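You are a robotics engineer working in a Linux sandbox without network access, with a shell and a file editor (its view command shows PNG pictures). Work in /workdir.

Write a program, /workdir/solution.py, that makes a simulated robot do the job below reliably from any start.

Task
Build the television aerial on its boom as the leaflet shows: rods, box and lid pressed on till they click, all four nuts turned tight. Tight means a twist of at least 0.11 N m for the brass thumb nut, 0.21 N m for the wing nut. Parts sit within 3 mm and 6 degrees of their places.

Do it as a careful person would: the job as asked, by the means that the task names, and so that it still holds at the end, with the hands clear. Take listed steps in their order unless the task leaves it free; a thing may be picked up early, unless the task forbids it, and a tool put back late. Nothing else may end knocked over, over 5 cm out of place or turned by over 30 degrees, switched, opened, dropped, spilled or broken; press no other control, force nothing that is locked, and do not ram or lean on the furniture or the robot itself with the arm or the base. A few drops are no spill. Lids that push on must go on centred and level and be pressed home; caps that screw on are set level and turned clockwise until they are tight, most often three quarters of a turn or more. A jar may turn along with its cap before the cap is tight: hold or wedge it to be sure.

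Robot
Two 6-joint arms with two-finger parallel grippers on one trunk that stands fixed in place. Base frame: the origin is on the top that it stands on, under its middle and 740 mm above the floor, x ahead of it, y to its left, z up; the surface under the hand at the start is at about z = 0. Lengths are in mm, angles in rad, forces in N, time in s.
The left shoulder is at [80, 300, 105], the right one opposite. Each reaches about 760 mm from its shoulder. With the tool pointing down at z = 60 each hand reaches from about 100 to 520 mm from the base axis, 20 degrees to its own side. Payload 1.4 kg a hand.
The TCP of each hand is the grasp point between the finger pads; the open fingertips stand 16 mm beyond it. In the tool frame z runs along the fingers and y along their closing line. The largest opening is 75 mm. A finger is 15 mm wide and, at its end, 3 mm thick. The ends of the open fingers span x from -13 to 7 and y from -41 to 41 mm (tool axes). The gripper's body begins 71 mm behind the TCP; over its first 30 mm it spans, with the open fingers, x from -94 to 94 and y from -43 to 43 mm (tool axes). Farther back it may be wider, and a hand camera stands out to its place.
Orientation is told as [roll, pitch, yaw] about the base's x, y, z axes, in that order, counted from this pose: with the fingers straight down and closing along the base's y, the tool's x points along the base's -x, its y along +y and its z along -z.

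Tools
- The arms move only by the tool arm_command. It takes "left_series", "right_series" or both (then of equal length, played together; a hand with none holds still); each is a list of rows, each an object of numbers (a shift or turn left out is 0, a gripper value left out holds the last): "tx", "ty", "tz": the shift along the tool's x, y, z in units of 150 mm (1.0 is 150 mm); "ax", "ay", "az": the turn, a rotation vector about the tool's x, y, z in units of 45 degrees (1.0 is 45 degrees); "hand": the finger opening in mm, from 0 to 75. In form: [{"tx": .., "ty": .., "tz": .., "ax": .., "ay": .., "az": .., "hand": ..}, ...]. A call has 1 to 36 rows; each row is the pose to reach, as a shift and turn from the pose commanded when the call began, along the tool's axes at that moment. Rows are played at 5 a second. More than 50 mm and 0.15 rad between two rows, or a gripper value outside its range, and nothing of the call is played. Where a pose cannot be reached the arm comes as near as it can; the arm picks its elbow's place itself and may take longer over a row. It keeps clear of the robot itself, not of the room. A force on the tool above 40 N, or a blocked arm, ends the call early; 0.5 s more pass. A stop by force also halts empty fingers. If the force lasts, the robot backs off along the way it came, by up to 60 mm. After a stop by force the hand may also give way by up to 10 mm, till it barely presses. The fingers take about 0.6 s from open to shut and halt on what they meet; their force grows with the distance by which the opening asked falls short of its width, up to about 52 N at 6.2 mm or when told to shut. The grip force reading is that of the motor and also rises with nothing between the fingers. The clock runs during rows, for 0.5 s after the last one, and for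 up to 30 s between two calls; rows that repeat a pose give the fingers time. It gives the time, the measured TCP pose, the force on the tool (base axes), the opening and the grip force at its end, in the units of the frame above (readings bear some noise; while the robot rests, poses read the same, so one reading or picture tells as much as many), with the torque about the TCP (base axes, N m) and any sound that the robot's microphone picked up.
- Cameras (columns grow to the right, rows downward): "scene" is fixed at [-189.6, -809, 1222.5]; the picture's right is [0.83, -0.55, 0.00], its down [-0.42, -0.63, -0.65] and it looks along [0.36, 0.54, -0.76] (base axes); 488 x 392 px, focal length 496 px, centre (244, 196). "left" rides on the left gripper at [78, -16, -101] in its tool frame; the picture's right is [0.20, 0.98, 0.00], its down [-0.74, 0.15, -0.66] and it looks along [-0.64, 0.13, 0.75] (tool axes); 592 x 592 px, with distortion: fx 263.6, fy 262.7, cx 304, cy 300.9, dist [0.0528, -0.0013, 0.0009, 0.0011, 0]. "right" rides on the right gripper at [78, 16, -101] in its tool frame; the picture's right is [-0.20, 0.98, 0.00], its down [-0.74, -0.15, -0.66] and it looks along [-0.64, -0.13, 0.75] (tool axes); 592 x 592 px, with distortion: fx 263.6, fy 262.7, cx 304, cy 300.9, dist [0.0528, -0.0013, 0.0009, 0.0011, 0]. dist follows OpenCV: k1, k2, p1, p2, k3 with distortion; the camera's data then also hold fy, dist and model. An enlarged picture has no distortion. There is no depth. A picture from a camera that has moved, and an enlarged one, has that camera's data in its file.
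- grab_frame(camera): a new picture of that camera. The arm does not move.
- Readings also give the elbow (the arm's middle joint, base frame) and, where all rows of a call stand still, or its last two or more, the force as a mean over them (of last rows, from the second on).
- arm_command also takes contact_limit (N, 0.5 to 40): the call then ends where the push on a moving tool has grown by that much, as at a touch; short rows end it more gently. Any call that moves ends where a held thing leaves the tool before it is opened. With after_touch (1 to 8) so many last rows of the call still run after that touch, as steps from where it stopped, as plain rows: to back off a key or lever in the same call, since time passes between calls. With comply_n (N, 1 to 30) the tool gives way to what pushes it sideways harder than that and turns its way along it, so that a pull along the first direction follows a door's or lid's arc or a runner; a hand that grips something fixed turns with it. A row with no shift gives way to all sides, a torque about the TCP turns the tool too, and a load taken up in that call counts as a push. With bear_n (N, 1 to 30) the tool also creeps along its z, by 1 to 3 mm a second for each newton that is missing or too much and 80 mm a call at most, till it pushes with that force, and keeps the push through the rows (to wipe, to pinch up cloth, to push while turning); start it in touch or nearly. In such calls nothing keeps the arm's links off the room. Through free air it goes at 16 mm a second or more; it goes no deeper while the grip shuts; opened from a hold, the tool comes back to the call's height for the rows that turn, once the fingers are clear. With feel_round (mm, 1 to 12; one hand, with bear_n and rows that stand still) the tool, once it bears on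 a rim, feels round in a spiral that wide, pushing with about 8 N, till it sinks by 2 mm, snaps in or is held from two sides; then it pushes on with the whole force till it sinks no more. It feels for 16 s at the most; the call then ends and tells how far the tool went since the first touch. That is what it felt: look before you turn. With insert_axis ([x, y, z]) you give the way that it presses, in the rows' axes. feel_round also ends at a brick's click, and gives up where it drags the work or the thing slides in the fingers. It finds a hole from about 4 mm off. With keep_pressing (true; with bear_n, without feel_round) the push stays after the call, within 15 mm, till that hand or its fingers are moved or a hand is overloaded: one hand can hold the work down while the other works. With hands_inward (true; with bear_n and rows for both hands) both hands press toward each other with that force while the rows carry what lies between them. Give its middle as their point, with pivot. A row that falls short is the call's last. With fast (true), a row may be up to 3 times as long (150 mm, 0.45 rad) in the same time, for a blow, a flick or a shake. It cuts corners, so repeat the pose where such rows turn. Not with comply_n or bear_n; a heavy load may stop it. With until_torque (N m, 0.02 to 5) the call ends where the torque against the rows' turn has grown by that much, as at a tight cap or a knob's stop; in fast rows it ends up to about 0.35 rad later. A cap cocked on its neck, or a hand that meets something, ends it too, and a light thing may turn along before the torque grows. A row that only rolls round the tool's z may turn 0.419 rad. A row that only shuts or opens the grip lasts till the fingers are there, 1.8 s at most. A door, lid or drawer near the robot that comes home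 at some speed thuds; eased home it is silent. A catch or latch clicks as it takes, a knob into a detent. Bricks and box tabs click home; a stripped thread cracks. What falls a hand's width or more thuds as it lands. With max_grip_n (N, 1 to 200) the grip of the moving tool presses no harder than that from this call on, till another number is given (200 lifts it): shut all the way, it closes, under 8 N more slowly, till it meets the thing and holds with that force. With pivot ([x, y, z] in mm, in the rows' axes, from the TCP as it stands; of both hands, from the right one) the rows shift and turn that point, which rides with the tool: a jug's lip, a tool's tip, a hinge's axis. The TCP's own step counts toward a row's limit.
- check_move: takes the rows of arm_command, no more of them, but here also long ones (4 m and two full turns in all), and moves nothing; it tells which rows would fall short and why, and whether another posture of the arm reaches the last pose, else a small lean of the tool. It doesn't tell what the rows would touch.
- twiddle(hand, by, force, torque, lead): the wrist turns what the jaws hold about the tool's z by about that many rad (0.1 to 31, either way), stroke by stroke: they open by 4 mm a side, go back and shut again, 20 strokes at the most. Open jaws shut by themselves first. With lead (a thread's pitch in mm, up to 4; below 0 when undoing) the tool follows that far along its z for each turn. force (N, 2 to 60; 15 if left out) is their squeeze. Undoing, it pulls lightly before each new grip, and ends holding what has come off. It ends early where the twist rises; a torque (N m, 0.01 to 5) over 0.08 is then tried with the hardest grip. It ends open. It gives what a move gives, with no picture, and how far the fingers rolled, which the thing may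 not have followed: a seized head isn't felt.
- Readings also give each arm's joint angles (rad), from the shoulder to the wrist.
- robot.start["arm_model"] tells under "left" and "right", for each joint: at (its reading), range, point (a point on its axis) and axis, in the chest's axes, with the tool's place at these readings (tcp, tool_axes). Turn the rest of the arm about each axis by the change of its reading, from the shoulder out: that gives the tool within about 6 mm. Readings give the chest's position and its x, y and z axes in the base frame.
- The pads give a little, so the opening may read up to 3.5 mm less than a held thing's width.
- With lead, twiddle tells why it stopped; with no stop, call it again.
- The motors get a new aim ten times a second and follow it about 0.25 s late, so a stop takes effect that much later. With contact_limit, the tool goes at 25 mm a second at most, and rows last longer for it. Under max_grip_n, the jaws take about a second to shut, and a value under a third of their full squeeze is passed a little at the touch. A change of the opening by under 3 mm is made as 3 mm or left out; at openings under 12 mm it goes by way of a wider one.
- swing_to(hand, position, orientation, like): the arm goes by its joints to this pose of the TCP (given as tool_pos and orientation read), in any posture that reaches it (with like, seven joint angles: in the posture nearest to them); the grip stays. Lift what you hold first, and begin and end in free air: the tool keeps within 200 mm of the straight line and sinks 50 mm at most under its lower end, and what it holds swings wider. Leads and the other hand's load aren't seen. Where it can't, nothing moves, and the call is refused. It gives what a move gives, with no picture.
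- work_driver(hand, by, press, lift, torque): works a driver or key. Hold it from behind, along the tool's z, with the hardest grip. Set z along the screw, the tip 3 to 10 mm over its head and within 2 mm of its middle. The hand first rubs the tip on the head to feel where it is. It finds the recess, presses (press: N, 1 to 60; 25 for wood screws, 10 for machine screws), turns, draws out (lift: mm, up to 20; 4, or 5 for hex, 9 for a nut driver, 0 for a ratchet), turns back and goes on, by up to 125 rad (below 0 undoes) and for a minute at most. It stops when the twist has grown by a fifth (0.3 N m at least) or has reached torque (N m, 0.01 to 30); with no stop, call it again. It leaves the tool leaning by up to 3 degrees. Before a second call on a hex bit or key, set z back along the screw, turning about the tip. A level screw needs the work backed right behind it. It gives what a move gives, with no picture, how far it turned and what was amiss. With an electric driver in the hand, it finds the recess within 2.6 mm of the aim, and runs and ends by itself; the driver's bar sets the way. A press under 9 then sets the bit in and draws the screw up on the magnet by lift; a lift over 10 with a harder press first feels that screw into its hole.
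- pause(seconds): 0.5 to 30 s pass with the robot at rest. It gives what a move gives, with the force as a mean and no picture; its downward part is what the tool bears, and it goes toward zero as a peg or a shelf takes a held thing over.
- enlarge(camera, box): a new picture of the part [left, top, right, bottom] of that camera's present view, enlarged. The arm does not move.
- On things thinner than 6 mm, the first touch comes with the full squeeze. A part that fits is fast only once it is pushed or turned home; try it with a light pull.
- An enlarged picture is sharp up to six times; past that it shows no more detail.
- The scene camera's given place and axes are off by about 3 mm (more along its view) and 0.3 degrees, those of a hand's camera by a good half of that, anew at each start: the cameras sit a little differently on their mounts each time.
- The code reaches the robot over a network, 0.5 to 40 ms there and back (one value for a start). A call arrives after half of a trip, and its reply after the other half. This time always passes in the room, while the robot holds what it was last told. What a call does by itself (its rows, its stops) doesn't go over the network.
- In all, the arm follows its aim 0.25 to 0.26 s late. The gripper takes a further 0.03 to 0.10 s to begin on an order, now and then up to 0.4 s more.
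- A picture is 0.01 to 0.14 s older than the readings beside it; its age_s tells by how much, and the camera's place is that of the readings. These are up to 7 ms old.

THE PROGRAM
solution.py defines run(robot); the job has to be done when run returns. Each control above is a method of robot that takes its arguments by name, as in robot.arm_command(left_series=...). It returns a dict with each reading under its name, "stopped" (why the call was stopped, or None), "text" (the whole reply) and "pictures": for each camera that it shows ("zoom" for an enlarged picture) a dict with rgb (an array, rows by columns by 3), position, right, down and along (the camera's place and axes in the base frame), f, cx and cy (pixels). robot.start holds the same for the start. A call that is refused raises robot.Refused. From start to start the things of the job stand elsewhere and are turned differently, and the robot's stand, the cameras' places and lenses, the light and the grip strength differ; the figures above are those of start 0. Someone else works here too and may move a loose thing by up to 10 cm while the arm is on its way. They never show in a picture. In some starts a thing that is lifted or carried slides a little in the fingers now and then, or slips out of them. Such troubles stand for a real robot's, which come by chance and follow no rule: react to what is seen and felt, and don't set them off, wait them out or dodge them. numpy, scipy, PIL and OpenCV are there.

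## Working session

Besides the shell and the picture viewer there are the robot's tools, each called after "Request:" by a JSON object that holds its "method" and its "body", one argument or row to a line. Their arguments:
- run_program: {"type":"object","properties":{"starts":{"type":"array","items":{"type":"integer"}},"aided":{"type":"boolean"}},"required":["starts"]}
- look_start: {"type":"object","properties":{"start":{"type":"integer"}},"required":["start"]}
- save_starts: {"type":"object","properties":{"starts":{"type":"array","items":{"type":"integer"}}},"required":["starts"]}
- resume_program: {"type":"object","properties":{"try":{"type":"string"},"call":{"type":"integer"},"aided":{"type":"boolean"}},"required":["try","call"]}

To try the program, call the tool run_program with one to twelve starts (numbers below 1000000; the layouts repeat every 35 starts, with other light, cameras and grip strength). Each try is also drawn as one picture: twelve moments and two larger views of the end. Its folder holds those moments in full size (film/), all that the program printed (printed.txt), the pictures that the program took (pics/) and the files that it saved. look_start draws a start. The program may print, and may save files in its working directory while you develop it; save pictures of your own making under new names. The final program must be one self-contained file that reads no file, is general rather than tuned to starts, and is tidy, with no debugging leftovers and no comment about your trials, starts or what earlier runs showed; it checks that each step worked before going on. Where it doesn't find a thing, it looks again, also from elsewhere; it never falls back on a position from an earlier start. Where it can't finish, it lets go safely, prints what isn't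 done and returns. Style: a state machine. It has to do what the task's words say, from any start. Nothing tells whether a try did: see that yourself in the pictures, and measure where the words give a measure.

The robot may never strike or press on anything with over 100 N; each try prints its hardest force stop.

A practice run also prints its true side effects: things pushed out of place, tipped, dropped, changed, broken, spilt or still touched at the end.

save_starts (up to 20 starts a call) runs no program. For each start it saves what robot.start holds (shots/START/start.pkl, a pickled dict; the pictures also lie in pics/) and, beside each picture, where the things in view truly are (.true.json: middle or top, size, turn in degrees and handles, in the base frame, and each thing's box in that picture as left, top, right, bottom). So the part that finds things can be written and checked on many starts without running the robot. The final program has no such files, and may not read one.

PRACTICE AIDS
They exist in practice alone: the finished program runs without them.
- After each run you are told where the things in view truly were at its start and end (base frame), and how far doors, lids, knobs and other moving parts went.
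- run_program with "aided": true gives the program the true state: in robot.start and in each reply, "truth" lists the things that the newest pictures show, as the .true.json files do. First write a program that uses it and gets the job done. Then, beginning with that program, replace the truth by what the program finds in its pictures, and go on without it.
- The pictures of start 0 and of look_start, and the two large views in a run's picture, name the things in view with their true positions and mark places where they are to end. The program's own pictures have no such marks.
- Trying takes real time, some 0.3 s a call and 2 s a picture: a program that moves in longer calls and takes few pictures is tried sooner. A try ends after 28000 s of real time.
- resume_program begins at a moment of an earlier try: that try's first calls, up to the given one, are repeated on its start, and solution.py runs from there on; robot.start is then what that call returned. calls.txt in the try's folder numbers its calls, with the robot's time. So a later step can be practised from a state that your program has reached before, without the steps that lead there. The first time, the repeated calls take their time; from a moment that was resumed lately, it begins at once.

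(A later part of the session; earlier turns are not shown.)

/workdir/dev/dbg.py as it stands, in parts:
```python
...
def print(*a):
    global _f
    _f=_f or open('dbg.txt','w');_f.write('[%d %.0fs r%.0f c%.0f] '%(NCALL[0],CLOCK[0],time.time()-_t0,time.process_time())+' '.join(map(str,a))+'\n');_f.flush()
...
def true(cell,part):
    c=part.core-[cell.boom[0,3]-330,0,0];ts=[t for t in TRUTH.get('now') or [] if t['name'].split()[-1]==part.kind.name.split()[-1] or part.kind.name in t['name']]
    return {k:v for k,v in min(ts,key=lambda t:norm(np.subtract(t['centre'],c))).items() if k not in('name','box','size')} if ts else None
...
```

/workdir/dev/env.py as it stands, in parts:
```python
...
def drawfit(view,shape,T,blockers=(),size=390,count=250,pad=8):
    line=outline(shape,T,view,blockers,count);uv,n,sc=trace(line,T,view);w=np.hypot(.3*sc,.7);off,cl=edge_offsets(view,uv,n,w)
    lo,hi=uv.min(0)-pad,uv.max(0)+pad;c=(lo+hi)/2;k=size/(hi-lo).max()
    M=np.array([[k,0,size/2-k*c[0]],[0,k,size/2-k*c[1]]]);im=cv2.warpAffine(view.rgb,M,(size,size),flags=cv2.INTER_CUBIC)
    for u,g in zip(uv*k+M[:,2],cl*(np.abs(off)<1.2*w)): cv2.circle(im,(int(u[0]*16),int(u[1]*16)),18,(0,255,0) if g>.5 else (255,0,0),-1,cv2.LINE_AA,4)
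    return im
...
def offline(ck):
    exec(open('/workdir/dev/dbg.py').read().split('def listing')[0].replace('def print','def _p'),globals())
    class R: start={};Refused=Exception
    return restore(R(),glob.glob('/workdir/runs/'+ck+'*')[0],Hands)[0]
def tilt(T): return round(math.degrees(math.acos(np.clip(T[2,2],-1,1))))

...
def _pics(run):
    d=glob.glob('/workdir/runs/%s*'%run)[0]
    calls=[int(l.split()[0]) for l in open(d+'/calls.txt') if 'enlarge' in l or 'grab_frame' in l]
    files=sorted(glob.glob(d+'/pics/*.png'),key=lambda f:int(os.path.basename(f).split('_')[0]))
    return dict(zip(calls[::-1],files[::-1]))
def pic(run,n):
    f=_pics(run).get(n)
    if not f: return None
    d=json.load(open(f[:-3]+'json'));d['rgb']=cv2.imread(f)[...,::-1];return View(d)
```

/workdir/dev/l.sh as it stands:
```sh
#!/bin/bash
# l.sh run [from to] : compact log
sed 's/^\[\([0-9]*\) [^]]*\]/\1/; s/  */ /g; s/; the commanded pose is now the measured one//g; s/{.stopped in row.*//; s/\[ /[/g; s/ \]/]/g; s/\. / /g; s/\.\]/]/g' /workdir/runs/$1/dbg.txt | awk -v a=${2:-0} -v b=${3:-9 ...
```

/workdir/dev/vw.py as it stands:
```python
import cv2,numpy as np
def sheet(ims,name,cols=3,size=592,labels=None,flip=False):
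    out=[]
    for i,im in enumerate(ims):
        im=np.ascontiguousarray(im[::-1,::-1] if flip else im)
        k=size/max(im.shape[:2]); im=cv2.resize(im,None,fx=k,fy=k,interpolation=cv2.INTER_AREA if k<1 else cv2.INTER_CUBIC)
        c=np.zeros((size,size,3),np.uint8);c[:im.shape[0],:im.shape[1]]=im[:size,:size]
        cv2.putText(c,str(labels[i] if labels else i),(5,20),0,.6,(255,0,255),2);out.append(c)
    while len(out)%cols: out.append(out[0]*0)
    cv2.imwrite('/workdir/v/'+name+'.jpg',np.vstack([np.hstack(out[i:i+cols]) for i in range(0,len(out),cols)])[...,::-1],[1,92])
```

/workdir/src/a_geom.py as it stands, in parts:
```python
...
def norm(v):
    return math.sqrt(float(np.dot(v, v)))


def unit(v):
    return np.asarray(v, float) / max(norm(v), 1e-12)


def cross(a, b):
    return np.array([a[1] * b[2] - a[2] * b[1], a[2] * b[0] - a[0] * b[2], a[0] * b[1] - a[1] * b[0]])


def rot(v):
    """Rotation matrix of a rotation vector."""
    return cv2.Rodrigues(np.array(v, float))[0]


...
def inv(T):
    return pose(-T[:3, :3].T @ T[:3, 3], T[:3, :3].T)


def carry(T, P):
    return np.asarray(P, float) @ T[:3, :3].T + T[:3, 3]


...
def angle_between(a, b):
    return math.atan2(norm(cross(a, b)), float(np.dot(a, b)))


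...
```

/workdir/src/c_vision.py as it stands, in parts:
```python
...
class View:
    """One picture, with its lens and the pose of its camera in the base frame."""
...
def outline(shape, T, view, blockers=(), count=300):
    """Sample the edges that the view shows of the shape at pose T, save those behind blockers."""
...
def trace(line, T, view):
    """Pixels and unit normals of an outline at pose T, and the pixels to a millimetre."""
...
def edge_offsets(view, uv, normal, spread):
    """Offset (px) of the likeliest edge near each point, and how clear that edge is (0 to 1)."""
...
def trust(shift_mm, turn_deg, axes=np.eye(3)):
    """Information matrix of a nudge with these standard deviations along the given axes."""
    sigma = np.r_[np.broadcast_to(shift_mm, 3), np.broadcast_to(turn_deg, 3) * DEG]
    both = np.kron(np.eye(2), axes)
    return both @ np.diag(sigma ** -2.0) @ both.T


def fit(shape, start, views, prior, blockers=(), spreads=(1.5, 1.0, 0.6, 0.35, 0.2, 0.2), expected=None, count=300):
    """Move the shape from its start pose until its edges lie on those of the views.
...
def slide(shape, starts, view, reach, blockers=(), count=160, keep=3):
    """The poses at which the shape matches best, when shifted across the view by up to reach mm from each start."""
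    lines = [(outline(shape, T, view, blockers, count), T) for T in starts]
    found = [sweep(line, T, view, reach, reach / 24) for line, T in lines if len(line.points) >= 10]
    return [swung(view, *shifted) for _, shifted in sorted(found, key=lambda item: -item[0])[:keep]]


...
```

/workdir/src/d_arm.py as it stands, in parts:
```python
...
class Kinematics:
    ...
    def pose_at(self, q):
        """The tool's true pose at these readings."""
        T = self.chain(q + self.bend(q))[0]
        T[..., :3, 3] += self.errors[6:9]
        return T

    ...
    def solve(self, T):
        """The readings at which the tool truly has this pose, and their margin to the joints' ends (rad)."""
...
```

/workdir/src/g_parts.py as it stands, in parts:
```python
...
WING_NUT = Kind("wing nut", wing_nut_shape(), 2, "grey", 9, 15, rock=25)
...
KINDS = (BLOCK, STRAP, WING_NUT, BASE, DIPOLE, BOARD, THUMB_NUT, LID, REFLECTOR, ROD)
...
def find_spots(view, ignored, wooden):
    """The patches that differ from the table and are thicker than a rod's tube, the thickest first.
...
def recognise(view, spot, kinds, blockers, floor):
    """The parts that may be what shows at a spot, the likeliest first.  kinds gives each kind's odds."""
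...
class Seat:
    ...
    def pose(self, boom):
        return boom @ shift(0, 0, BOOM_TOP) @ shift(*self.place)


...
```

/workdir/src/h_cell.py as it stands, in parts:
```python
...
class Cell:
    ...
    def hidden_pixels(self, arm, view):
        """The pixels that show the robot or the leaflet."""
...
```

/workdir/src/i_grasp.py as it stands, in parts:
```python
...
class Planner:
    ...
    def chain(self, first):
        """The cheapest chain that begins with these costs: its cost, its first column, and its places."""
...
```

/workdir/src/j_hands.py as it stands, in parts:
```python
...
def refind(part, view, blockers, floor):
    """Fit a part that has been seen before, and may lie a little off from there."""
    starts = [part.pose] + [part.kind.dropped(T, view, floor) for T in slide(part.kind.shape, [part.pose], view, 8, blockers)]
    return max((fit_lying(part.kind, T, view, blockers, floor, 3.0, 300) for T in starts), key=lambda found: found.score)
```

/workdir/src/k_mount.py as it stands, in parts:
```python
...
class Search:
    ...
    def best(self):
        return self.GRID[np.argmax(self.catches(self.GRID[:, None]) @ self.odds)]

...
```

View /workdir/v/a.jpg

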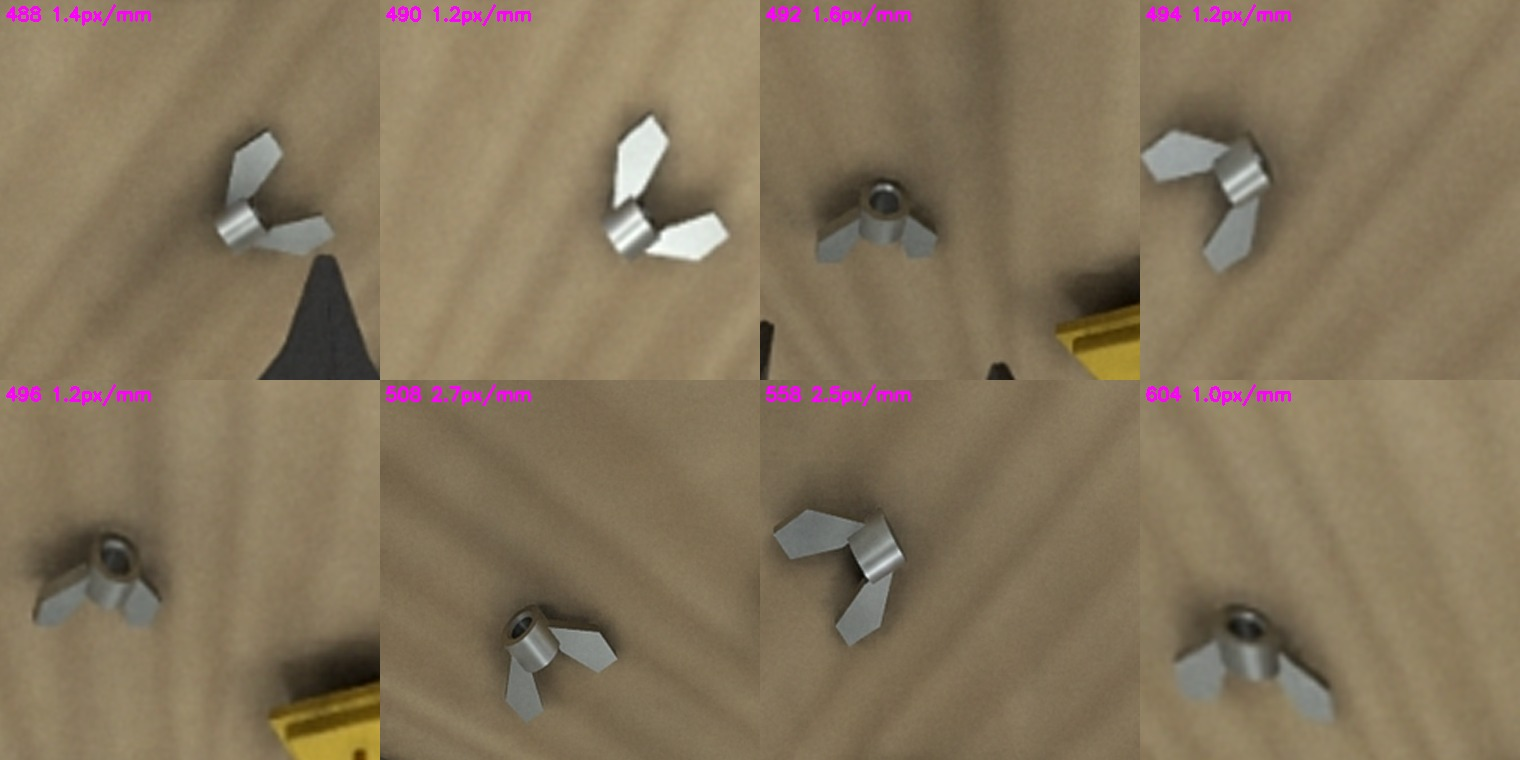

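```bash
cd /workdir && export OMP_NUM_THREADS=1 OPENBLAS_NUM_THREADS=1 && cat runs/035_start3/pics/$(ls runs/035_start3/pics | grep json | sed -n 60p) | cut -c1-600; ls runs/035_start3/pics | sed -n '100,104p'; cat src/f_calib.py | sed -n 1,139p
```

```text
{"position": [349.3, 488.3, 201.9], "right": [-0.9649, -0.2585, -0.0456], "down": [-0.2216, 0.7092, 0.6693], "along": [-0.1406, 0.6559, -0.7416], "f": 844.9, "cx": 280.6, "cy": 447.0, "age_s": 0.044}
133_zoom.png
154_zoom.json
154_zoom.png
156_zoom.json
156_zoom.png
# ---------------------------------------------------------------------------
# Finding the boom, and learning from it how far the arms' readings are off
# ---------------------------------------------------------------------------

JOINT_NOISE = 0.09 * DEG


def scan_table(shape, view, xs, ys, step):
    """Where on the table, between these bounds, an upright and unturned shape matches the view best."""
    found = [(0.0, shift(xs[0], ys[0], 0))]
    for middle in range(int(ys[0]) + 25, int(ys[1]), 50):
        line = outline(shape, shift(np.mean(xs), middle, 0), view, count=400)
        poses = [shift(x, y, 0) for x in np.arange(*xs, step) for y in np.arange(middle - 25, middle + 25, step)]
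        if len(line.points) > 100:
            scores = match(line, poses, view, step)
            found.append((scores.max(), poses[np.argmax(scores)]))
    start = max(found, key=lambda item: item[0])[1]
    result = fit(shape, start, [view], trust((10, 10, 2), (0.2, 0.2, 1.5)), spreads=step * np.geomspace(1.2, 0.3, 6))
    return level(result.pose), result.score


def scene_view(robot, points=None):
    """A picture of the scene camera; enlarged round these points, if any are given."""
    if points is None:
        return View(robot.grab_frame(camera="scene")["pictures"]["scene"])
    lens = View(robot.start["pictures"]["scene"])
    uv = np.clip(lens.project(points), 0, lens.size)
    size = lens.size * max(np.max(np.ptp(uv, axis=0) / lens.size), 1 / 6)
    corner = np.clip((uv.min(0) + uv.max(0) - size) / 2, 0, lens.size - size)
    return View(robot.enlarge(camera="scene", box=[int(v) for v in (*corner, *(corner + size))])["pictures"]["zoom"])


def boom_stripe(views, xs, ys):
    """Where the views show a bright grey stripe as long as the boom, beside the cradle's dark flank.

    Bare table counts against a place, and what is hidden by an arm does not count."""
    x, y = np.meshgrid(xs, ys, indexing="ij")
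    stripe = bare = np.zeros(x.shape)
    for view in views:
        spots = [view.project(np.stack([x + dx, y, 0 * x + z], -1))
                 for dx, z in ((-38, 0), (-17, 7), (0, BOOM_TOP), (18, BOOM_TOP))]
        near, flank, top, beyond = (view.read(uv) for uv in spots)
        signs = [(top - flank)[..., 0] / 2, (near - flank)[..., 0], (top - beyond)[..., 0], (near - top)[..., 2]]
        stripe = np.maximum(stripe, np.clip(np.min(signs, axis=0) / 0.08, 0, 1) * view.inside(spots[2]))
        bare = np.maximum(bare, (np.minimum(top, flank)[..., 2] > 0.15) * view.inside(spots[2]))
    share = cv2.blur(stripe - 0.5 * bare * (1 - stripe), (int(555 / (ys[1] - ys[0])) | 1, 3), borderType=cv2.BORDER_CONSTANT)
    i, j = np.unravel_index(np.argmax(share), share.shape)
    return xs[i], ys[j], share[i, j]


def find_boom(robot):
    """The boom's rough pose from the scene camera, and the share of its length that shows there."""
    views = [View(robot.start["pictures"]["scene"]), scene_view(robot)]
    x, y, _ = boom_stripe(views, np.arange(150, 520, 2.0), np.arange(-900, 900, 4.0))
    views[1] = scene_view(robot, slab((x - 60, x + 60), (y - 450, y + 450), 0))
    x, y, share = boom_stripe(views, x + np.arange(-20, 20, 1.5), y + np.arange(-550, 550, 2.0))
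    return shift(x, y, 0), share


def level(T):
    """The pose on the table that is nearest to T."""
    return pose((*T[:2, 3], 0), rot(Z * math.atan2(T[1, 0], T[0, 0])))


def mount_camera(arm):
    """Find where the camera sits on the hand, from the way that it sees the open fingers."""
    arm.grip(75)
    shape = fingers(round(arm.opening, 1))
    view = arm.look(carry(arm.pose, shape.points[shape.points[:, 2] > -20]), 1.25)
    view.pose = CAMERA[arm.side]
    found = max((fit(shape, start, [view], trust(2, 0.17), spreads=(3, 2, 1.5, 1, 0.6, 0.3, 0.2), expected=np.eye(4))
                 for start in [np.eye(4)] + slide(shape, [np.eye(4)], view, 7)), key=lambda f: f.score)
    if found.score > 0.6:
        arm.mount = inv(found.pose) @ CAMERA[arm.side]
    return found.score > 0.6


class Calibration:
    """Least squares over both arms' errors and the boom's place on the table."""

    def __init__(self, arms, boom):
        self.arms, self.boom, self.sightings = arms, boom, []
        self.mean = np.r_[ERROR_MEAN, ERROR_MEAN, boom[:2, 3], math.atan2(boom[1, 0], boom[0, 0])]
        self.spread = np.r_[ERROR_SPREAD, ERROR_SPREAD, 12, 18, 0.5 * DEG]
        self.values, self.covariance = self.mean.copy(), np.diag(self.spread ** 2)

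    def slopes(self, arm, q):
        """How the boom, as seen from this posture, departs from its pose with each unknown, and by noise."""
        to_boom = lever(self.boom[:3, 3] - arm.pose_at(q)[:3, 3])
        own = to_boom @ arm.error_slopes(q)
        A = np.zeros((6, len(self.values)))
        first = self.arms.index(arm) * len(ERROR_MEAN)
        A[:, first:first + len(ERROR_MEAN)], A[:, -3:] = own, -np.eye(6)[:, [0, 1, 5]]
        return A, JOINT_NOISE ** 2 * own[:, :6] @ own[:, :6].T + to_boom @ np.linalg.inv(trust(0.3, 0.05)) @ to_boom.T

    def doubt(self, arm):
        """Covariance of the boom's pose as this arm's camera would see it now."""
        A, noise = self.slopes(arm, arm.q)
        return A @ self.covariance @ A.T + noise

    def slide_along(self, arm, view):
        """An end of the boom may have been hidden from the scene camera: try places all along its line."""
        hand = [(gripper(round(arm.opening)), arm.pose)]
        fits = [seek(BOOM, self.boom @ shift(0, y, 0), view, 2 * self.doubt(arm), hand) for y in range(-160, 161, 40)]
        found = max(fits, key=lambda f: f.score)
        if found.score > 0.55 and abs(found.pose[1, 3] - self.boom[1, 3]) > 35:
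            self.boom[1, 3] = self.mean[-2] = self.values[-2] = found.pose[1, 3]
        return found.score > 0.55

    def sight(self, arm, view):
        """Find the boom in a view and add that to what is known.  Returns whether it was found."""
        doubt = self.doubt(arm)
        prior = np.linalg.inv(4 * doubt)
        found = seek(BOOM, self.boom, view, 4 * doubt, [(gripper(round(arm.opening)), arm.pose)])
        if found.score < 0.55 or found.seen < 150:
            return False
        info = found.info + 0.02 * prior
        seen = nudge(self.boom, np.linalg.solve(info, (found.info + prior) @ gap(self.boom, found.pose)))
        self.sightings.append((arm, arm.q, inv(arm.pose) @ seen, np.linalg.inv(info)))
        self.solve()
        return True

    def solve(self):
        for _ in range(3):
            H, g = np.diag(self.spread ** -2.0), (self.mean - self.values) / self.spread ** 2
            for arm, q, seen, covariance in self.sightings:
                A, noise = self.slopes(arm, q)
                miss, W = gap(arm.pose_at(q) @ seen, self.boom), np.linalg.inv(covariance + noise)
                left = miss if len(self.sightings) > 8 else 0 * miss
                W = W / (1 + left @ W @ left / 30)
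                H, g = H + A.T @ W @ A, g + A.T @ W @ miss
            self.covariance = np.linalg.inv(H)
            self.values = self.values + self.covariance @ g
            self.boom = pose((*self.values[-3:-1], 0), rot(Z * self.values[-1]))
            for arm, errors in zip(self.arms, np.split(self.values[:-3], 2)):
                arm.errors = errors
                arm.note(arm.reply)
```

```bash
cd /workdir && export OMP_NUM_THREADS=1 OPENBLAS_NUM_THREADS=1 && cat >> dev/env.py <<'E'
def ckbefore(run,n):
    fs=sorted(glob.glob('/workdir/runs/%s/ck*'%run));f=[x for x in fs if int(os.path.basename(x)[2:6])<=n] or fs[:1]
    return f[-1][len('/workdir/runs/'):]
def calview(cell,run,n,side=None):
    """picture of call n with the calibrated pose; sets the arm's state"""
    v=pic(run,n);f=_pics(run)[n];name=os.path.basename(f).split('_')[1][:-4]
    if side is None: side=name if name!='zoom' else None
    arms=[a for a in cell.arms if side in(None,a.side)]
    if len(arms)>1 and cell.active: arms=[cell.active]
    arm=arms[0];st=cell.robot.start;keep=arm.errors;arm.errors=np.zeros(13)
    q0=np.array(st[arm.side+'_joint angles'])[[0,1,3,4,5,6]];given=inv(arm.chain(q0)[0])@View(st['pictures'][arm.side]).pose
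    q=arm.solve(v.pose@inv(given))[0];arm.errors=keep;arm.q=q;arm.pose=arm.pose_at(q);v.pose=arm.pose@arm.mount
    return v,arm
E
cat > dev/t52.py <<'E'
from env import *
run='035_start3';cell=offline(ckbefore(run,490));part=[p for p in cell.parts if p.kind is WING_NUT and not p.mounted][0];ims=[];lab=[]
for n in (488,490,492,494,496,508,558,604):
    v,arm=calview(cell,run,n,'left');f=refind(part,v,[],0)
    hidden=cell.hidden_pixels(arm,v);sp=[s for s in find_spots(v,hidden,0*hidden) if norm(s.place-part.core)<30]
    r=[(s.colour,round(s.thickness),[(p.kind.name,round(p.score,2)) for p in recognise(v,s,{WING_NUT:1},[],0)[:1]]) for s in sp]
    line=outline(WING_NUT.shape,f.pose,v,(),200);uv,nn,sc=trace(line,f.pose,v);off,cl=edge_offsets(v,uv,nn,np.hypot(.3*sc,.7))
    print(n,round(f.score,2),carry(f.pose,WING_NUT.core).round(),r,'clear',np.percentile(cl,(25,50,75)).round(2),'on',np.mean(np.abs(off)<1.2*np.hypot(.3*sc,.7)).round(2))
    ims.append(drawfit(v,WING_NUT.shape,f.pose,size=380));lab.append(str(n))
sheet(ims,'a',4,380,lab)
E
cd dev && python t52.py
```

```text
488 0.51 [490. 485.   6.] [('grey', 16, [('wing nut', np.float64(0.42))])] clear [0.81 0.96 0.98] on 0.54
490 0.59 [489. 485.   6.] [('grey', 18, [('wing nut', np.float64(0.55))])] clear [0.96 0.98 0.99] on 0.61
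492 0.47 [487. 476.   5.] [('grey', 16, [('wing nut', np.float64(0.4))])] clear [0.73 0.85 0.95] on 0.57
494 0.53 [490. 483.   5.] [('grey', 17, [('wing nut', np.float64(0.5))])] clear [0.87 0.95 0.97] on 0.57
496 0.43 [488. 477.   6.] [('grey', 18, [('wing nut', np.float64(0.35))])] clear [0.73 0.85 0.93] on 0.51
508 0.45 [486. 482.   5.] [('grey', 14, [('wing nut', np.float64(0.37))])] clear [0.41 0.91 0.97] on 0.63
558 0.51 [491. 481.   5.] [('grey', 14, [('wing nut', np.float64(0.46))])] clear [0.77 0.95 0.98] on 0.55
604 0.43 [484. 476.   6.] [('grey', 21, [('wing nut', np.float64(0.44))]), ('grey', 12, [('wing nut', np.float64(0.38))])] clear [0.84 0.91 0.94] on 0.46
```

View /workdir/v/a.jpg

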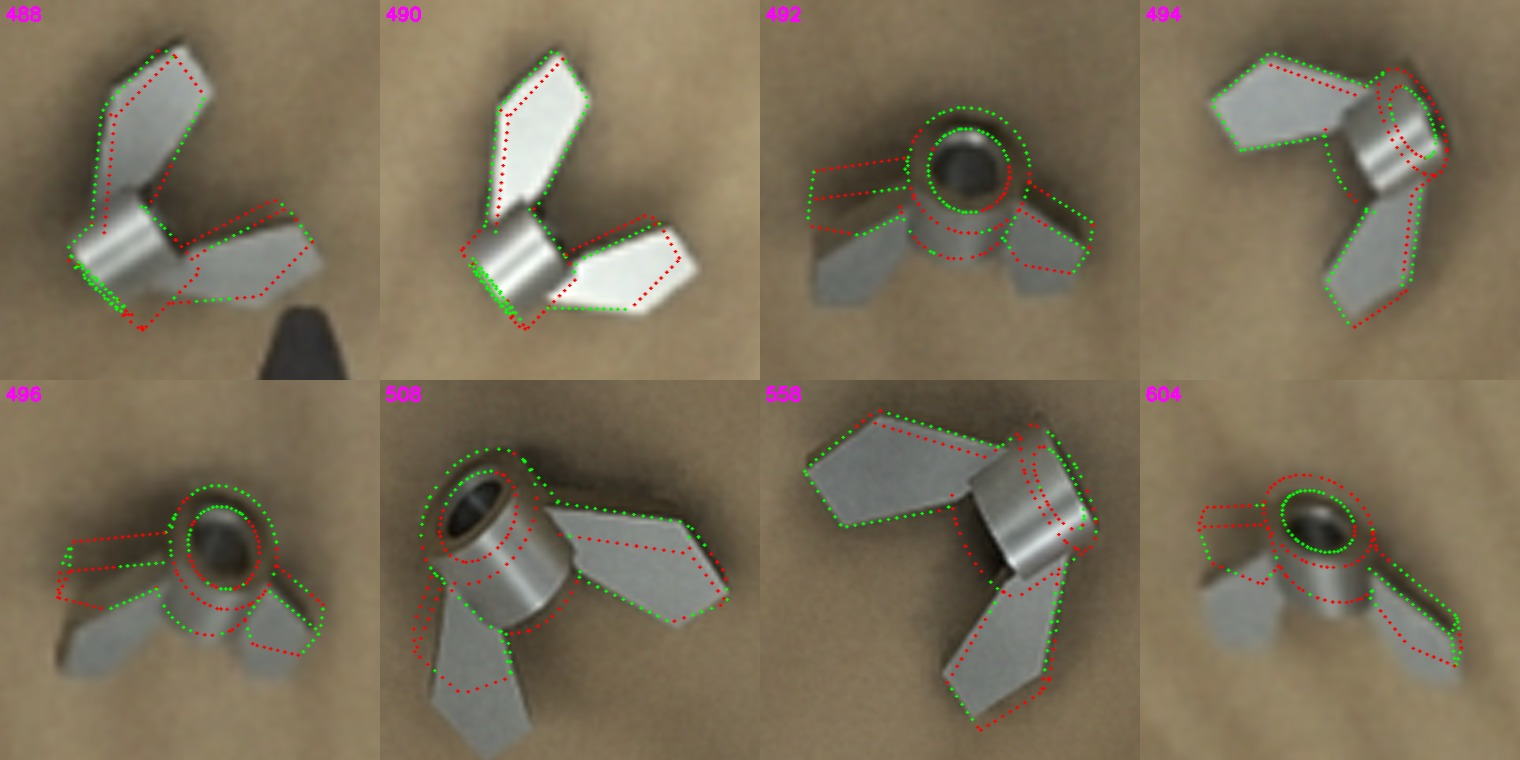

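```bash
cd /workdir && python - <<'E'
import json,glob,collections
S=collections.defaultdict(lambda:collections.defaultdict(set))
for s in range(20):
  for f in glob.glob(f'/workdir/shots/{s}/pics/*.true.json'):
    d=json.load(open(f))
    for t in (d if isinstance(d,list) else d['things']):
        if any(w in t['name'] for w in('nut','aerial','mast','junction','folded','matching','reflector')): S[t['name']][(tuple(t['size']),t['tilt'] if 'nut' in t['name'] else 0,tuple(t['foot_top_z']) if 'nut' in t['name'] else 0)].add(s)
for n,v in S.items():
    print(n,[(k,sorted(x) if len(x)<9 else len(x)) for k,x in v.items()])
E
```

```text
folded dipole [(((49.0, 208.0, 28.0), 0, 0), 20)]
matching board [(((22.0, 58.0, 13.0), 0, 0), 19)]
mast clamp block [(((72.0, 20.0, 22.0), 0, 0), 19)]
mast clamp strap [(((72.0, 20.0, 16.0), 0, 0), 20)]
short aerial rod [(((16.0, 128.0, 27.0), 0, 0), 20)]
long reflector rod [(((16.0, 230.0, 27.0), 0, 0), 20)]
junction box base [(((43.0, 77.0, 38.0), 0, 0), 20)]
brass thumb nut [(((14.0, 14.0, 17.0), 0, (0.0, 17.0)), 13)]
junction box lid [(((43.0, 77.0, 35.0), 0, 0), 14)]
wing nut [(((30.0, 12.0, 22.0), 108, (-4.0, 14.0)), [1, 5, 9, 15, 16, 18])]
aerial boom [(((555.0, 15.0, 59.0), 0, 0), [1])]
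```

```bash
cd /workdir && cat dev/pfit.py dev/t46.py; cd dev; python - <<'E'
from env import *
print([ (tilt(r), r[:3,3]) for r in WING_NUT.rests])
E
cd ..; ls runs/035_start3/*wing_nut*.jpg | head -30 | xargs -n1 basename | tr '\n' ' '
```

```text
import inspect
def tool_pose(r,s): return pose(r[s+'_tool_pos'],Rotation.from_euler('xyz',r[s+'_orientation']).as_matrix()@DOWN)
def nearest(shape,P,W):
    a,b=shape.edges[:,:3],shape.edges[:,3:6];d=b-a;L=(d*d).sum(1)+1e-12
    t=np.clip(((P@d.T)-(a*d).sum(1))/L,0,1)
    Q=a[None]+t[...,None]*d[None]
    dist=np.linalg.norm(Q-P[:,None],axis=2)+.05*(1-np.abs(W@(d/np.sqrt(L)[:,None]).T))
    return Q[np.arange(len(P)),dist.argmin(1)]
def pfit(mk,obs,spreads=(1.2,1,.8,.6,.4,.3,.2,.2,.15),fixed=(),sig=1.5,count=400,**init):
    """obs: list of dict(views,T,prior,E,kw,block)"""
    par={k:p.default for k,p in inspect.signature(mk).parameters.items()};par.update(init)
    names=[k for k in par if isinstance(par[k],float) and k not in fixed];p0=np.array([par[k] for k in names])
    for sp in spreads:
        cache={}
        def sh(k,kw):
            key=(k,str(kw))
            if key not in cache: cache[key]=mk(**{**par,**kw,**({k:par[k]+.03} if k else {})})
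            return cache[key]
        H=np.eye(len(names))/sig**2;g=(p0-[par[k] for k in names])/sig**2;back=[];sc=[]
        for o in obs:
            S=sh(None,o.get('kw',{}));T=o['T'];A=o['prior'].copy();a=o['prior']@gap(T,o.get('E',T));Bm=np.zeros((6,len(names)))
            for vi,v in enumerate(o['views']):
                if 'kws' in o: o['kw']=o['kws'][vi];S=sh(None,o['kw'])
                line=outline(S,T,v,o.get('block',()),count)
                if len(line.points)<5: continue
                uv,n,scale=trace(line,T,v);w=np.hypot(sp*scale,.7);off,clear=edge_offsets(v,uv,n,w)
                J=slopes(line,T,v,n);gm=J[:,:3]@T[:3,:3]
                Jp=np.stack([np.einsum('ij,ij->i',gm,nearest(sh(k,o.get('kw',{})),line.points,line.ways)-line.points)/.03 for k in names],1)
                Jp=np.clip(Jp,-2.5*scale[:,None],2.5*scale[:,None])
                wt=clear/(1+(off/(1.5*w))**2)**2/(np.hypot(.06*scale,.25)**2*count/100)
                A+=(J.T*wt)@J;a+=J.T@(wt*off);Bm+=(J.T*wt)@Jp;H+=(Jp.T*wt)@Jp;g+=Jp.T@(wt*off)
                o['score']=np.mean(clear*(abs(off)<1.2*w));sc.append(o['score'])
            Ai=np.linalg.inv(A);H-=Bm.T@Ai@Bm;g-=Bm.T@Ai@a;back.append((Ai,a,Bm))
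        d=np.linalg.solve(H,g)
        for k,x in zip(names,d): par[k]+=float(x)
        for o,(Ai,a,Bm) in zip(obs,back): o['T']=nudge(o['T'],Ai@(a-Bm@d))
    sd=np.sqrt(np.diag(np.linalg.inv(H)))
    print(mk.__name__,'score %.2f'%np.mean(sc),', '.join(f'{k}={par[k]:.2f}'+('?' if s>.2 else '') for k,s in zip(names,sd)))
    return par
exec(open('/workdir/dev/env.py').read());exec(open('/workdir/dev/pfit.py').read())
def base(px=38.4,py=21.3,pz=3.,sx=34.8,sy=17.8,sz=9.,ro=2.,tx=22.,top=27.,r=1.8):
    items=[box((-px,px),(-py,py),(0,pz),'yellow',.7),box((-sx,sx),(-sy,sy),(.5,sz),'yellow',ro)]
    for x in (tx,-tx): items+=[tube((x,0,8),(x,0,top-1),r,'brass',ends=False),tube((x,0,top-1),(x,0,top),r,'brass',end_radius=1.1)]
    return Shape(*items,*clip(15,'yellow'))
def dip(bx=11.8,by=6.9,bz=28.,ro=1.8,tz=11.5,ey=35.4,er=6.8,e0=8.6,e1=13.4,hr=2.1,bend=82.5,ex=22.):
    items=[box((-bx,bx),(-by,by),(0,bz),'black',ro)]
    for s in (1,-1):
        b=[(s*(bend+ey/2*math.sin(a)),ey/2*(math.cos(a)-1),tz) for a in np.linspace(0,math.pi,8)];path=[(s*11,0,tz),*b,(s*28,-ey,tz)]
        items+=[weighted(.3,tube(a,b,GLEAM,'metal',ends=False)) for a,b in zip(path,path[1:])]
        items+=[tube((s*ex,-ey,e0),(s*ex,-ey,e1),er,'metal'),hole((s*ex,-ey,e1),Z,hr)]
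    return Shape(*items)
def seated(run,n,kind):
    cell=offline('%s*/ck%04d'%(run,n));arm=cell.active;v=pic(run,n);v.pose=arm.pose@arm.mount
    part=[p for p in cell.parts if p.mounted and p.kind is kind][0];seat=[s for s in seats() if s.kind is kind][0];place=seat.pose(cell.boom)
    bl=cell.blockers(arm,part);about=lever(cell.boom[:3,3]-place[:3,3])
    b=seek(BOOM,cell.boom,v,about@np.linalg.inv(trust(2,.6))@about.T,[t for t in bl if t[0] is not BOOM]+[(kind.shape,place)]);P=seat.pose(b.pose);print(run,n,round(b.score,2),gap(place,P)[:3])
    return dict(views=[v],T=P,E=P,prior=trust((.3,.3,.1),.8),block=[(s,T if i==0 else b.pose@inv(cell.boom)@T) for i,(s,T) in enumerate(bl)])
ims=[]
for mk,kind,L in ((base,BASE,[('031',725),('032',763),('032',903)]),(dip,DIPOLE,[('032',763),('034',1519)])):
    obs=[seated(*a,kind) for a in L];par=pfit(mk,obs,sig=.5);S=mk(**par);print([gap(o['E'],o['T'])[:3].round(1).tolist() for o in obs])
    ims+=[drawfit(o['views'][0],S,o['T'],o['block'],size=500,count=300) for o in obs[:2]]
sheet(ims,'a',4,400)
[(0, array([0., 0., 0.])), (109, array([0.  , 8.5 , 8.68])), (180, array([ 0.,  0., 22.]))]
d0203_038_hover_wing_nut.jpg d0217_042_hover_wing_nut.jpg d0231_043_held_wing_nut.jpg d0240_044_hover_wing_nut.jpg d0246_045_held_wing_nut.jpg d0255_046_hover_wing_nut.jpg d0265_048_held_wing_nut.jpg d0268_049_guide_wing_nut.jpg d0270_050_guide_wing_nut.jpg d0276_051_guide_wing_nut.jpg d0280_052_guide_wing_nut.jpg d0285_053_guide_wing_nut.jpg d0290_054_guide_wing_nut.jpg d0295_055_guide_wing_nut.jpg d0301_056_guide_wing_nut.jpg d0304_057_guide_wing_nut.jpg d0306_058_guide_wing_nut.jpg d0309_059_guide_wing_nut.jpg d0316_060_guide_wing_nut.jpg d0318_061_guide_wing_nut.jpg d0321_062_guide_wing_nut.jpg d0326_063_guide_wing_nut.jpg d0328_064_guide_wing_nut.jpg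 d0330_065_guide_wing_nut.jpg d0485_066_seat_wing_nut.jpg d0488_067_hover_wing_nut.jpg d0492_070_hover_wing_nut.jpg 
```

```bash
cd /workdir && export OMP_NUM_THREADS=1 OPENBLAS_NUM_THREADS=1 && cat > dev/t53.py <<'E'
from env import *
run='035_start3';cell=offline(ckbefore(run,490));part=[p for p in cell.parts if p.kind is WING_NUT and not p.mounted][0];ims=[];lab=[];r=np.random.default_rng(0)
for n in (488,490,492,494,496,508,558,604):
    v,arm=calview(cell,run,n,'left');best=None
    for k in range(40):
        c=pose(part.core);T=c@pose(R=rot(r.normal(0,.3,3)))@inv(c)@part.pose
        for T in slide(WING_NUT.shape,[T],v,12,keep=1):
            f=fit(WING_NUT.shape,T,[v],trust((8,8,8),15),(),np.geomspace(2,.3,8),count=200)
            if best is None or f.score>best.score: best=f
    f=best;print(n,round(f.score,2),carry(f.pose,WING_NUT.core).round(),f.pose[2,:3],f.pose[:3,2])
    ims.append(drawfit(v,WING_NUT.shape,f.pose,size=380));lab.append(str(n))
sheet(ims,'a',4,380,lab)
E
cd dev && python t53.py
```

```text
488 0.88 [489. 486.   7.] [-0.25  0.96 -0.07] [ 0.4   0.91 -0.07]
490 0.93 [489. 486.   6.] [-0.25  0.96 -0.13] [ 0.42  0.9  -0.13]
492 0.74 [489. 481.   3.] [-0.25  0.97  0.01] [0.38 0.93 0.01]
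494 0.9 [490. 484.  -2.] [-0.05  0.98  0.17] [0.33 0.93 0.17]
496 0.67 [489. 485.   2.] [-0.25  0.97  0.02] [0.37 0.93 0.02]
508 0.78 [489. 483.   2.] [-0.26  0.96  0.01] [0.38 0.93 0.01]
558 0.82 [490. 482.  -4.] [-0.04  1.    0.02] [0.35 0.93 0.02]
604 0.59 [489. 483.   2.] [-0.25  0.97 -0.  ] [ 0.38  0.93 -0.  ]
```

View /workdir/v/a.jpg

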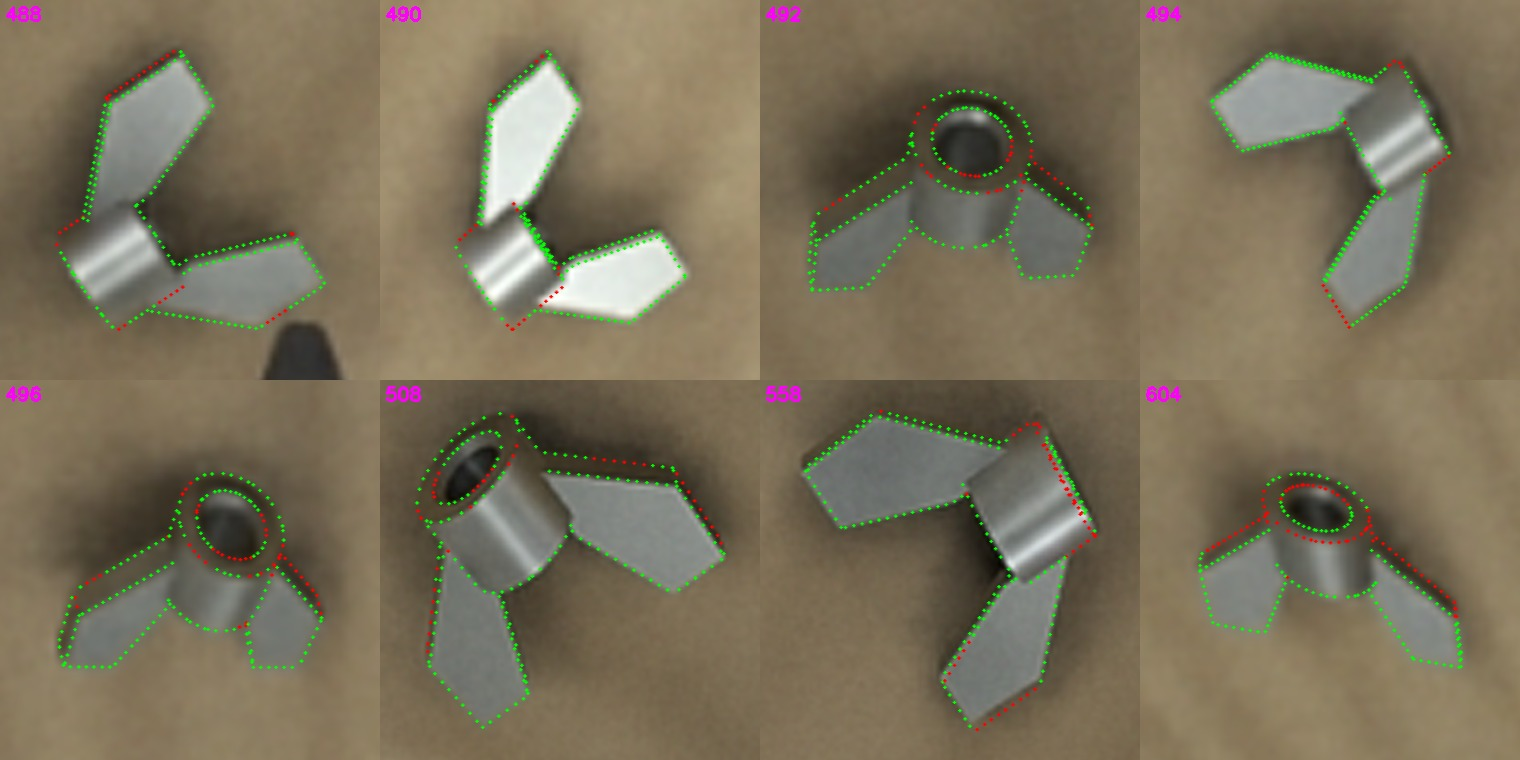

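```bash
cd /workdir/dev && export OMP_NUM_THREADS=1 OPENBLAS_NUM_THREADS=1 && cat > t54.py <<'E'
from env import *
for k in KINDS:
    points=k.shape.points;planes=np.unique(ConvexHull(points).equations.round(3),axis=0);downs=[];out=[]
    rows=[]
    for *down,offset in planes:
        down=unit(down);T=pose(R=rot(X*math.pi if down[2]>.9999 else unit(cross(down,-Z))*angle_between(down,-Z)))
        P,b=carry(T,points),carry(T,k.balance);foot=P[P[:,2]<P[:,2].min()+.15,:2]-b[:2]
        st=cv2.pointPolygonTest(cv2.convexHull(foot.astype(np.float32)),(0,0),True);h=b[2]-P[:,2].min();rows.append((st/h,down,h))
    for r,down,h in sorted(rows,key=lambda r:-r[0]):
        if r>-.15 and all(angle_between(down,d)>.1 for d in downs):
            downs+=[t[:3,:3]@down for t in k.twins];have=any(angle_between(-rest[2,:3],t[:3,:3]@down)<.1 for rest in k.rests for t in k.twins)
            out.append('%s%s %.2f h%.1f'%('*' if have else '',down.round(2).tolist(),r,h))
    print(k.name,k.balance.round(1),' | '.join(out))
E
python t54.py
```

```text
clamp block [ 0.   0.  10.3] *[-1.0, -0.0, -0.0] 1.02 h10.1 | *[0.0, 0.0, -1.0] 0.98 h10.3 | *[-0.0, -0.0, 1.0] 0.86 h11.7 | [-0.16, -0.99, 0.0] -0.07 h35.6 | [-0.16, 0.99, 0.0] -0.07 h35.6
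strap [0.  0.  6.5] *[0.0, 0.0, -1.0] 1.55 h6.5 | *[0.0, 0.0, 1.0] 0.84 h9.5 | *[-1.0, -0.0, 0.09] 0.35 h9.8 | [-0.16, -0.99, 0.0] -0.10 h35.6 | [-0.16, 0.99, 0.0] -0.10 h35.6
wing nut [ 0.  -0.   8.5] *[0.0, 0.0, -1.0] 0.70 h8.5 | *[-0.0, -0.94, 0.33] 0.20 h5.9 | *[-0.0, 0.0, 1.0] 0.11 h13.5 | [-0.16, -0.99, -0.0] 0.08 h6.0 | [0.16, -0.99, -0.0] 0.08 h6.0 | [-0.81, 0.13, -0.57] 0.05 h9.8 | [-0.81, -0.13, -0.57] 0.05 h9.8 | [-0.15, 0.97, 0.16] 0.04 h6.0 | [-0.15, -0.97, 0.16] 0.04 h6.0 | [-0.82, -0.0, -0.57] 0.03 h9.8 | [-0.31, 0.95, -0.0] -0.00 h6.0 | [0.31, 0.95, 0.0] -0.00 h6.0 | [-0.76, -0.39, -0.53] -0.07 h9.6 | [-0.76, 0.39, -0.53] -0.07 h9.6
box base [-0. -0.  4.] *[-0.0, -0.0, -1.0] 0.80 h15.0 | *[0.0, -0.75, 0.66] 0.50 h16.0 | *[0.0, -0.88, -0.48] 0.29 h20.4 | *[-0.85, 0.0, 0.53] 0.15 h31.9 | [0.0, -0.0, 1.0] 0.05 h23.0 | [-0.79, -0.13, 0.6] -0.00 h32.1 | [-0.79, 0.13, 0.6] -0.00 h32.1 | [-1.0, -0.0, -0.0] -0.04 h38.4 | [-0.0, -1.0, -0.0] -0.08 h21.3 | [-0.92, -0.38, -0.0] -0.11 h43.4 | [-0.92, 0.38, 0.0] -0.11 h43.4
dipole [  0.  -11.4  12.7] *[-0.0, -0.37, 0.93] 0.95 h12.0 | *[0.0, -0.23, -0.97] 0.82 h11.0 | *[-0.0, 1.0, 0.0] 0.55 h18.3 | [-0.0, -1.0, -0.0] 0.02 h30.9 | [-0.99, -0.0, -0.16] -0.14 h100.2 | [0.99, 0.0, -0.16] -0.14 h100.2 | [-0.0, 0.92, -0.38] -0.14 h21.1
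board [0.  0.  3.7] *[-0.0, -0.0, -1.0] 2.98 h3.7 | *[0.0, -0.92, 0.39] 0.57 h9.3 | *[0.0, 0.0, 1.0] 0.34 h9.4 | [-0.41, 0.0, 0.91] 0.09 h9.9 | [-0.29, -0.41, 0.87] -0.01 h10.9 | [-0.29, 0.41, 0.87] -0.01 h10.9 | [0.0, -0.38, 0.92] -0.05 h10.4 | [-1.0, -0.0, -0.0] -0.07 h29.0
thumb nut [-0.  -0.   8.5] *[0.0, 0.0, -1.0] 0.83 h8.5 | *[-0.0, -0.0, 1.0] 0.83 h8.5 | *[-0.71, -0.71, 0.0] 0.16 h7.1
lid [-0.  -0.  17.8] *[0.0, -0.0, -1.0] 1.20 h17.8 | *[0.0, -0.0, 1.0] 1.19 h17.2 | *[0.0, -1.0, -0.0] 0.77 h21.4 | *[-1.0, -0.0, -0.0] 0.43 h38.5 | [-0.92, 0.0, 0.38] -0.01 h41.9
reflector [-0.  0.  5.] *[-0.0, -1.0, -0.0] 1.21 h7.9 | *[0.0, -0.0, 1.0] 0.57 h11.1 | *[-0.0, -0.0, -1.0] 0.50 h16.0 | [-1.0, 0.0, -0.0] 0.02 h117.4 | [0.0, -0.38, 0.92] -0.13 h12.7
rod [0. 0. 5.] *[0.0, -1.0, -0.0] 1.21 h7.9 | *[0.0, 0.0, 1.0] 0.58 h11.0 | *[0.0, 0.0, -1.0] 0.49 h16.0 | [-1.0, 0.0, 0.0] 0.04 h66.4 | [-0.0, -0.38, 0.92] -0.13 h12.6
```

```bash
cd /workdir && dev/l.sh 035_start9 498 560 | grep -vE ' wind | regrip | look | settled|held |hold.follow|MISS' | head -40; echo; dev/l.sh 035_start17 610 700 | grep -vE ' wind | regrip | look | settled|hold.follow|MISS' | head -60
```

```text
498 ! arm_command stopped in row 33 (left hand): the torque grew by the amount asked 
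534 tighten 0.39 [0.15, 0.17, 0.21, 0.23, 0.25, 0.28, 0.23, 0.33, 0.29, 0.32, 0.37, 0.38, 0.41]
536 > check_seat wing nut
537 at_seat [0.1 0.8 -0.8 -0.9 0.5 -157.9] [0.29, 0.29, 0.26, 0.26]
537 > tick_off wing nut
537 true T[196, 400, 9] 71 0
537 > choose wing nut
537 > search wing nut
540 notice +unknown thing[424 177 8] 0.00 -unknown thing[411 168 8]
542 notice +rod[143 -190 13] 0.57 -unknown thing[178 -196 8] -unknown thing[200 -201 8] -unknown thing[88 -173 8] -unknown thing[139 -194 8]
558 notice +unknown thing[121 556 8] 0.00

614 held dipole True [0.74, 0.74] G [0.5 -0.2 0.1 -0.4 -0.3 0.1] gap 13.3
614 > fit dipole
615 ! arm_command stopped in row 8 (left hand): the held thing left the tool 
615 fit: the left arm was stopped on its way: stopped in row 8 (left hand): the held thing left the tool
615 > recover dipole
618 > look_round dipole
621 notice +dipole[366 271 15] 0.79
621 > choose dipole
621 chain dipole [366 271 15] tilt 1 cost 1.47 left w 13.8 z [0.01 0.02 -1] M
621 > approach dipole
623 refind dipole 0.8 moved [-1.17 1.26 3.94 3.12 0.89 -0.07] vs rest [5.12 4.5 0.3]
623 notice +unknown thing[436 425 8] 0.00 +unknown thing[367 420 8] 0.00 +unknown thing[304 416 8] 0.00 -unknown thing[437 424 8]
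623 > pick dipole
629 held dipole True [0.6, 0.61] G [-0.1 -1.4 2.4 -3.5 0.3 -0.3] gap 13.3
629 > put_down dipole
629 dest ([235.0, 340.0, 0.0], 0)
632 notice -unknown thing[304 416 8]
635 true T[218, 328, 9] -149 158
635 > choose dipole
635 chain dipole [235 340 14] tilt 0 cost 0.00 left w 13.8 z [0 0 -1] M
635 > approach dipole
637 refind dipole 0.4 moved [-8.88 -2 -5.63 -0.25 -1.46 1.56] vs rest [-5.63 -0.23 -1.46]
637 notice +dipole[225 338 17] 0.68 -unknown thing[436 425 8] -unknown thing[367 420 8]
637 > look_round dipole
637 > choose dipole
637 chain dipole [225 338 17] tilt 158 cost inf
637 > approach dipole
639 refind dipole 0.76 moved [1.08 -1.06 -0.16 -0.71 -0.23 -0.43] vs rest [2.37 -0.19 0.61]
639 > drag dipole
643 > look_round dipole
645 notice +dipole[230 343 17] 0.75
645 > choose dipole
645 chain dipole [230 343 17] tilt 159 cost inf
645 > approach dipole
647 refind dipole 0.76 moved [-0.32 -0.03 1.1 0.6 -0.91 0.05] vs rest [3.08 0.16 0.21]
647 > drag dipole
651 > look_round dipole
653 notice +dipole[235 348 18] 0.72
653 > choose dipole
653 chain dipole [235 348 18] tilt 158 cost inf
653 > look_round dipole
655 notice +dipole[236 349 18] 0.69
655 > choose dipole
655 chain dipole [236 349 18] tilt 158 cost inf
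655 > look_round dipole
657 notice +dipole[237 349 16] 0.66
657 > choose dipole
657 chain dipole [237 349 16] tilt 158 cost inf
657 > look_round dipole
659 notice +dipole[234 349 17] 0.70
659 > choose dipole
659 chain dipole [234 349 17] tilt 159 cost inf
659 > look_round dipole
661 notice +dipole[234 349 18] 0.58
661 > choose dipole
661 chain dipole [234 349 18] tilt 158 cost inf
661 > look_round dipole
663 notice +dipole[235 349 18] 0.64
663 > choose dipole
663 chain dipole [235 349 18] tilt 157 cost inf
```

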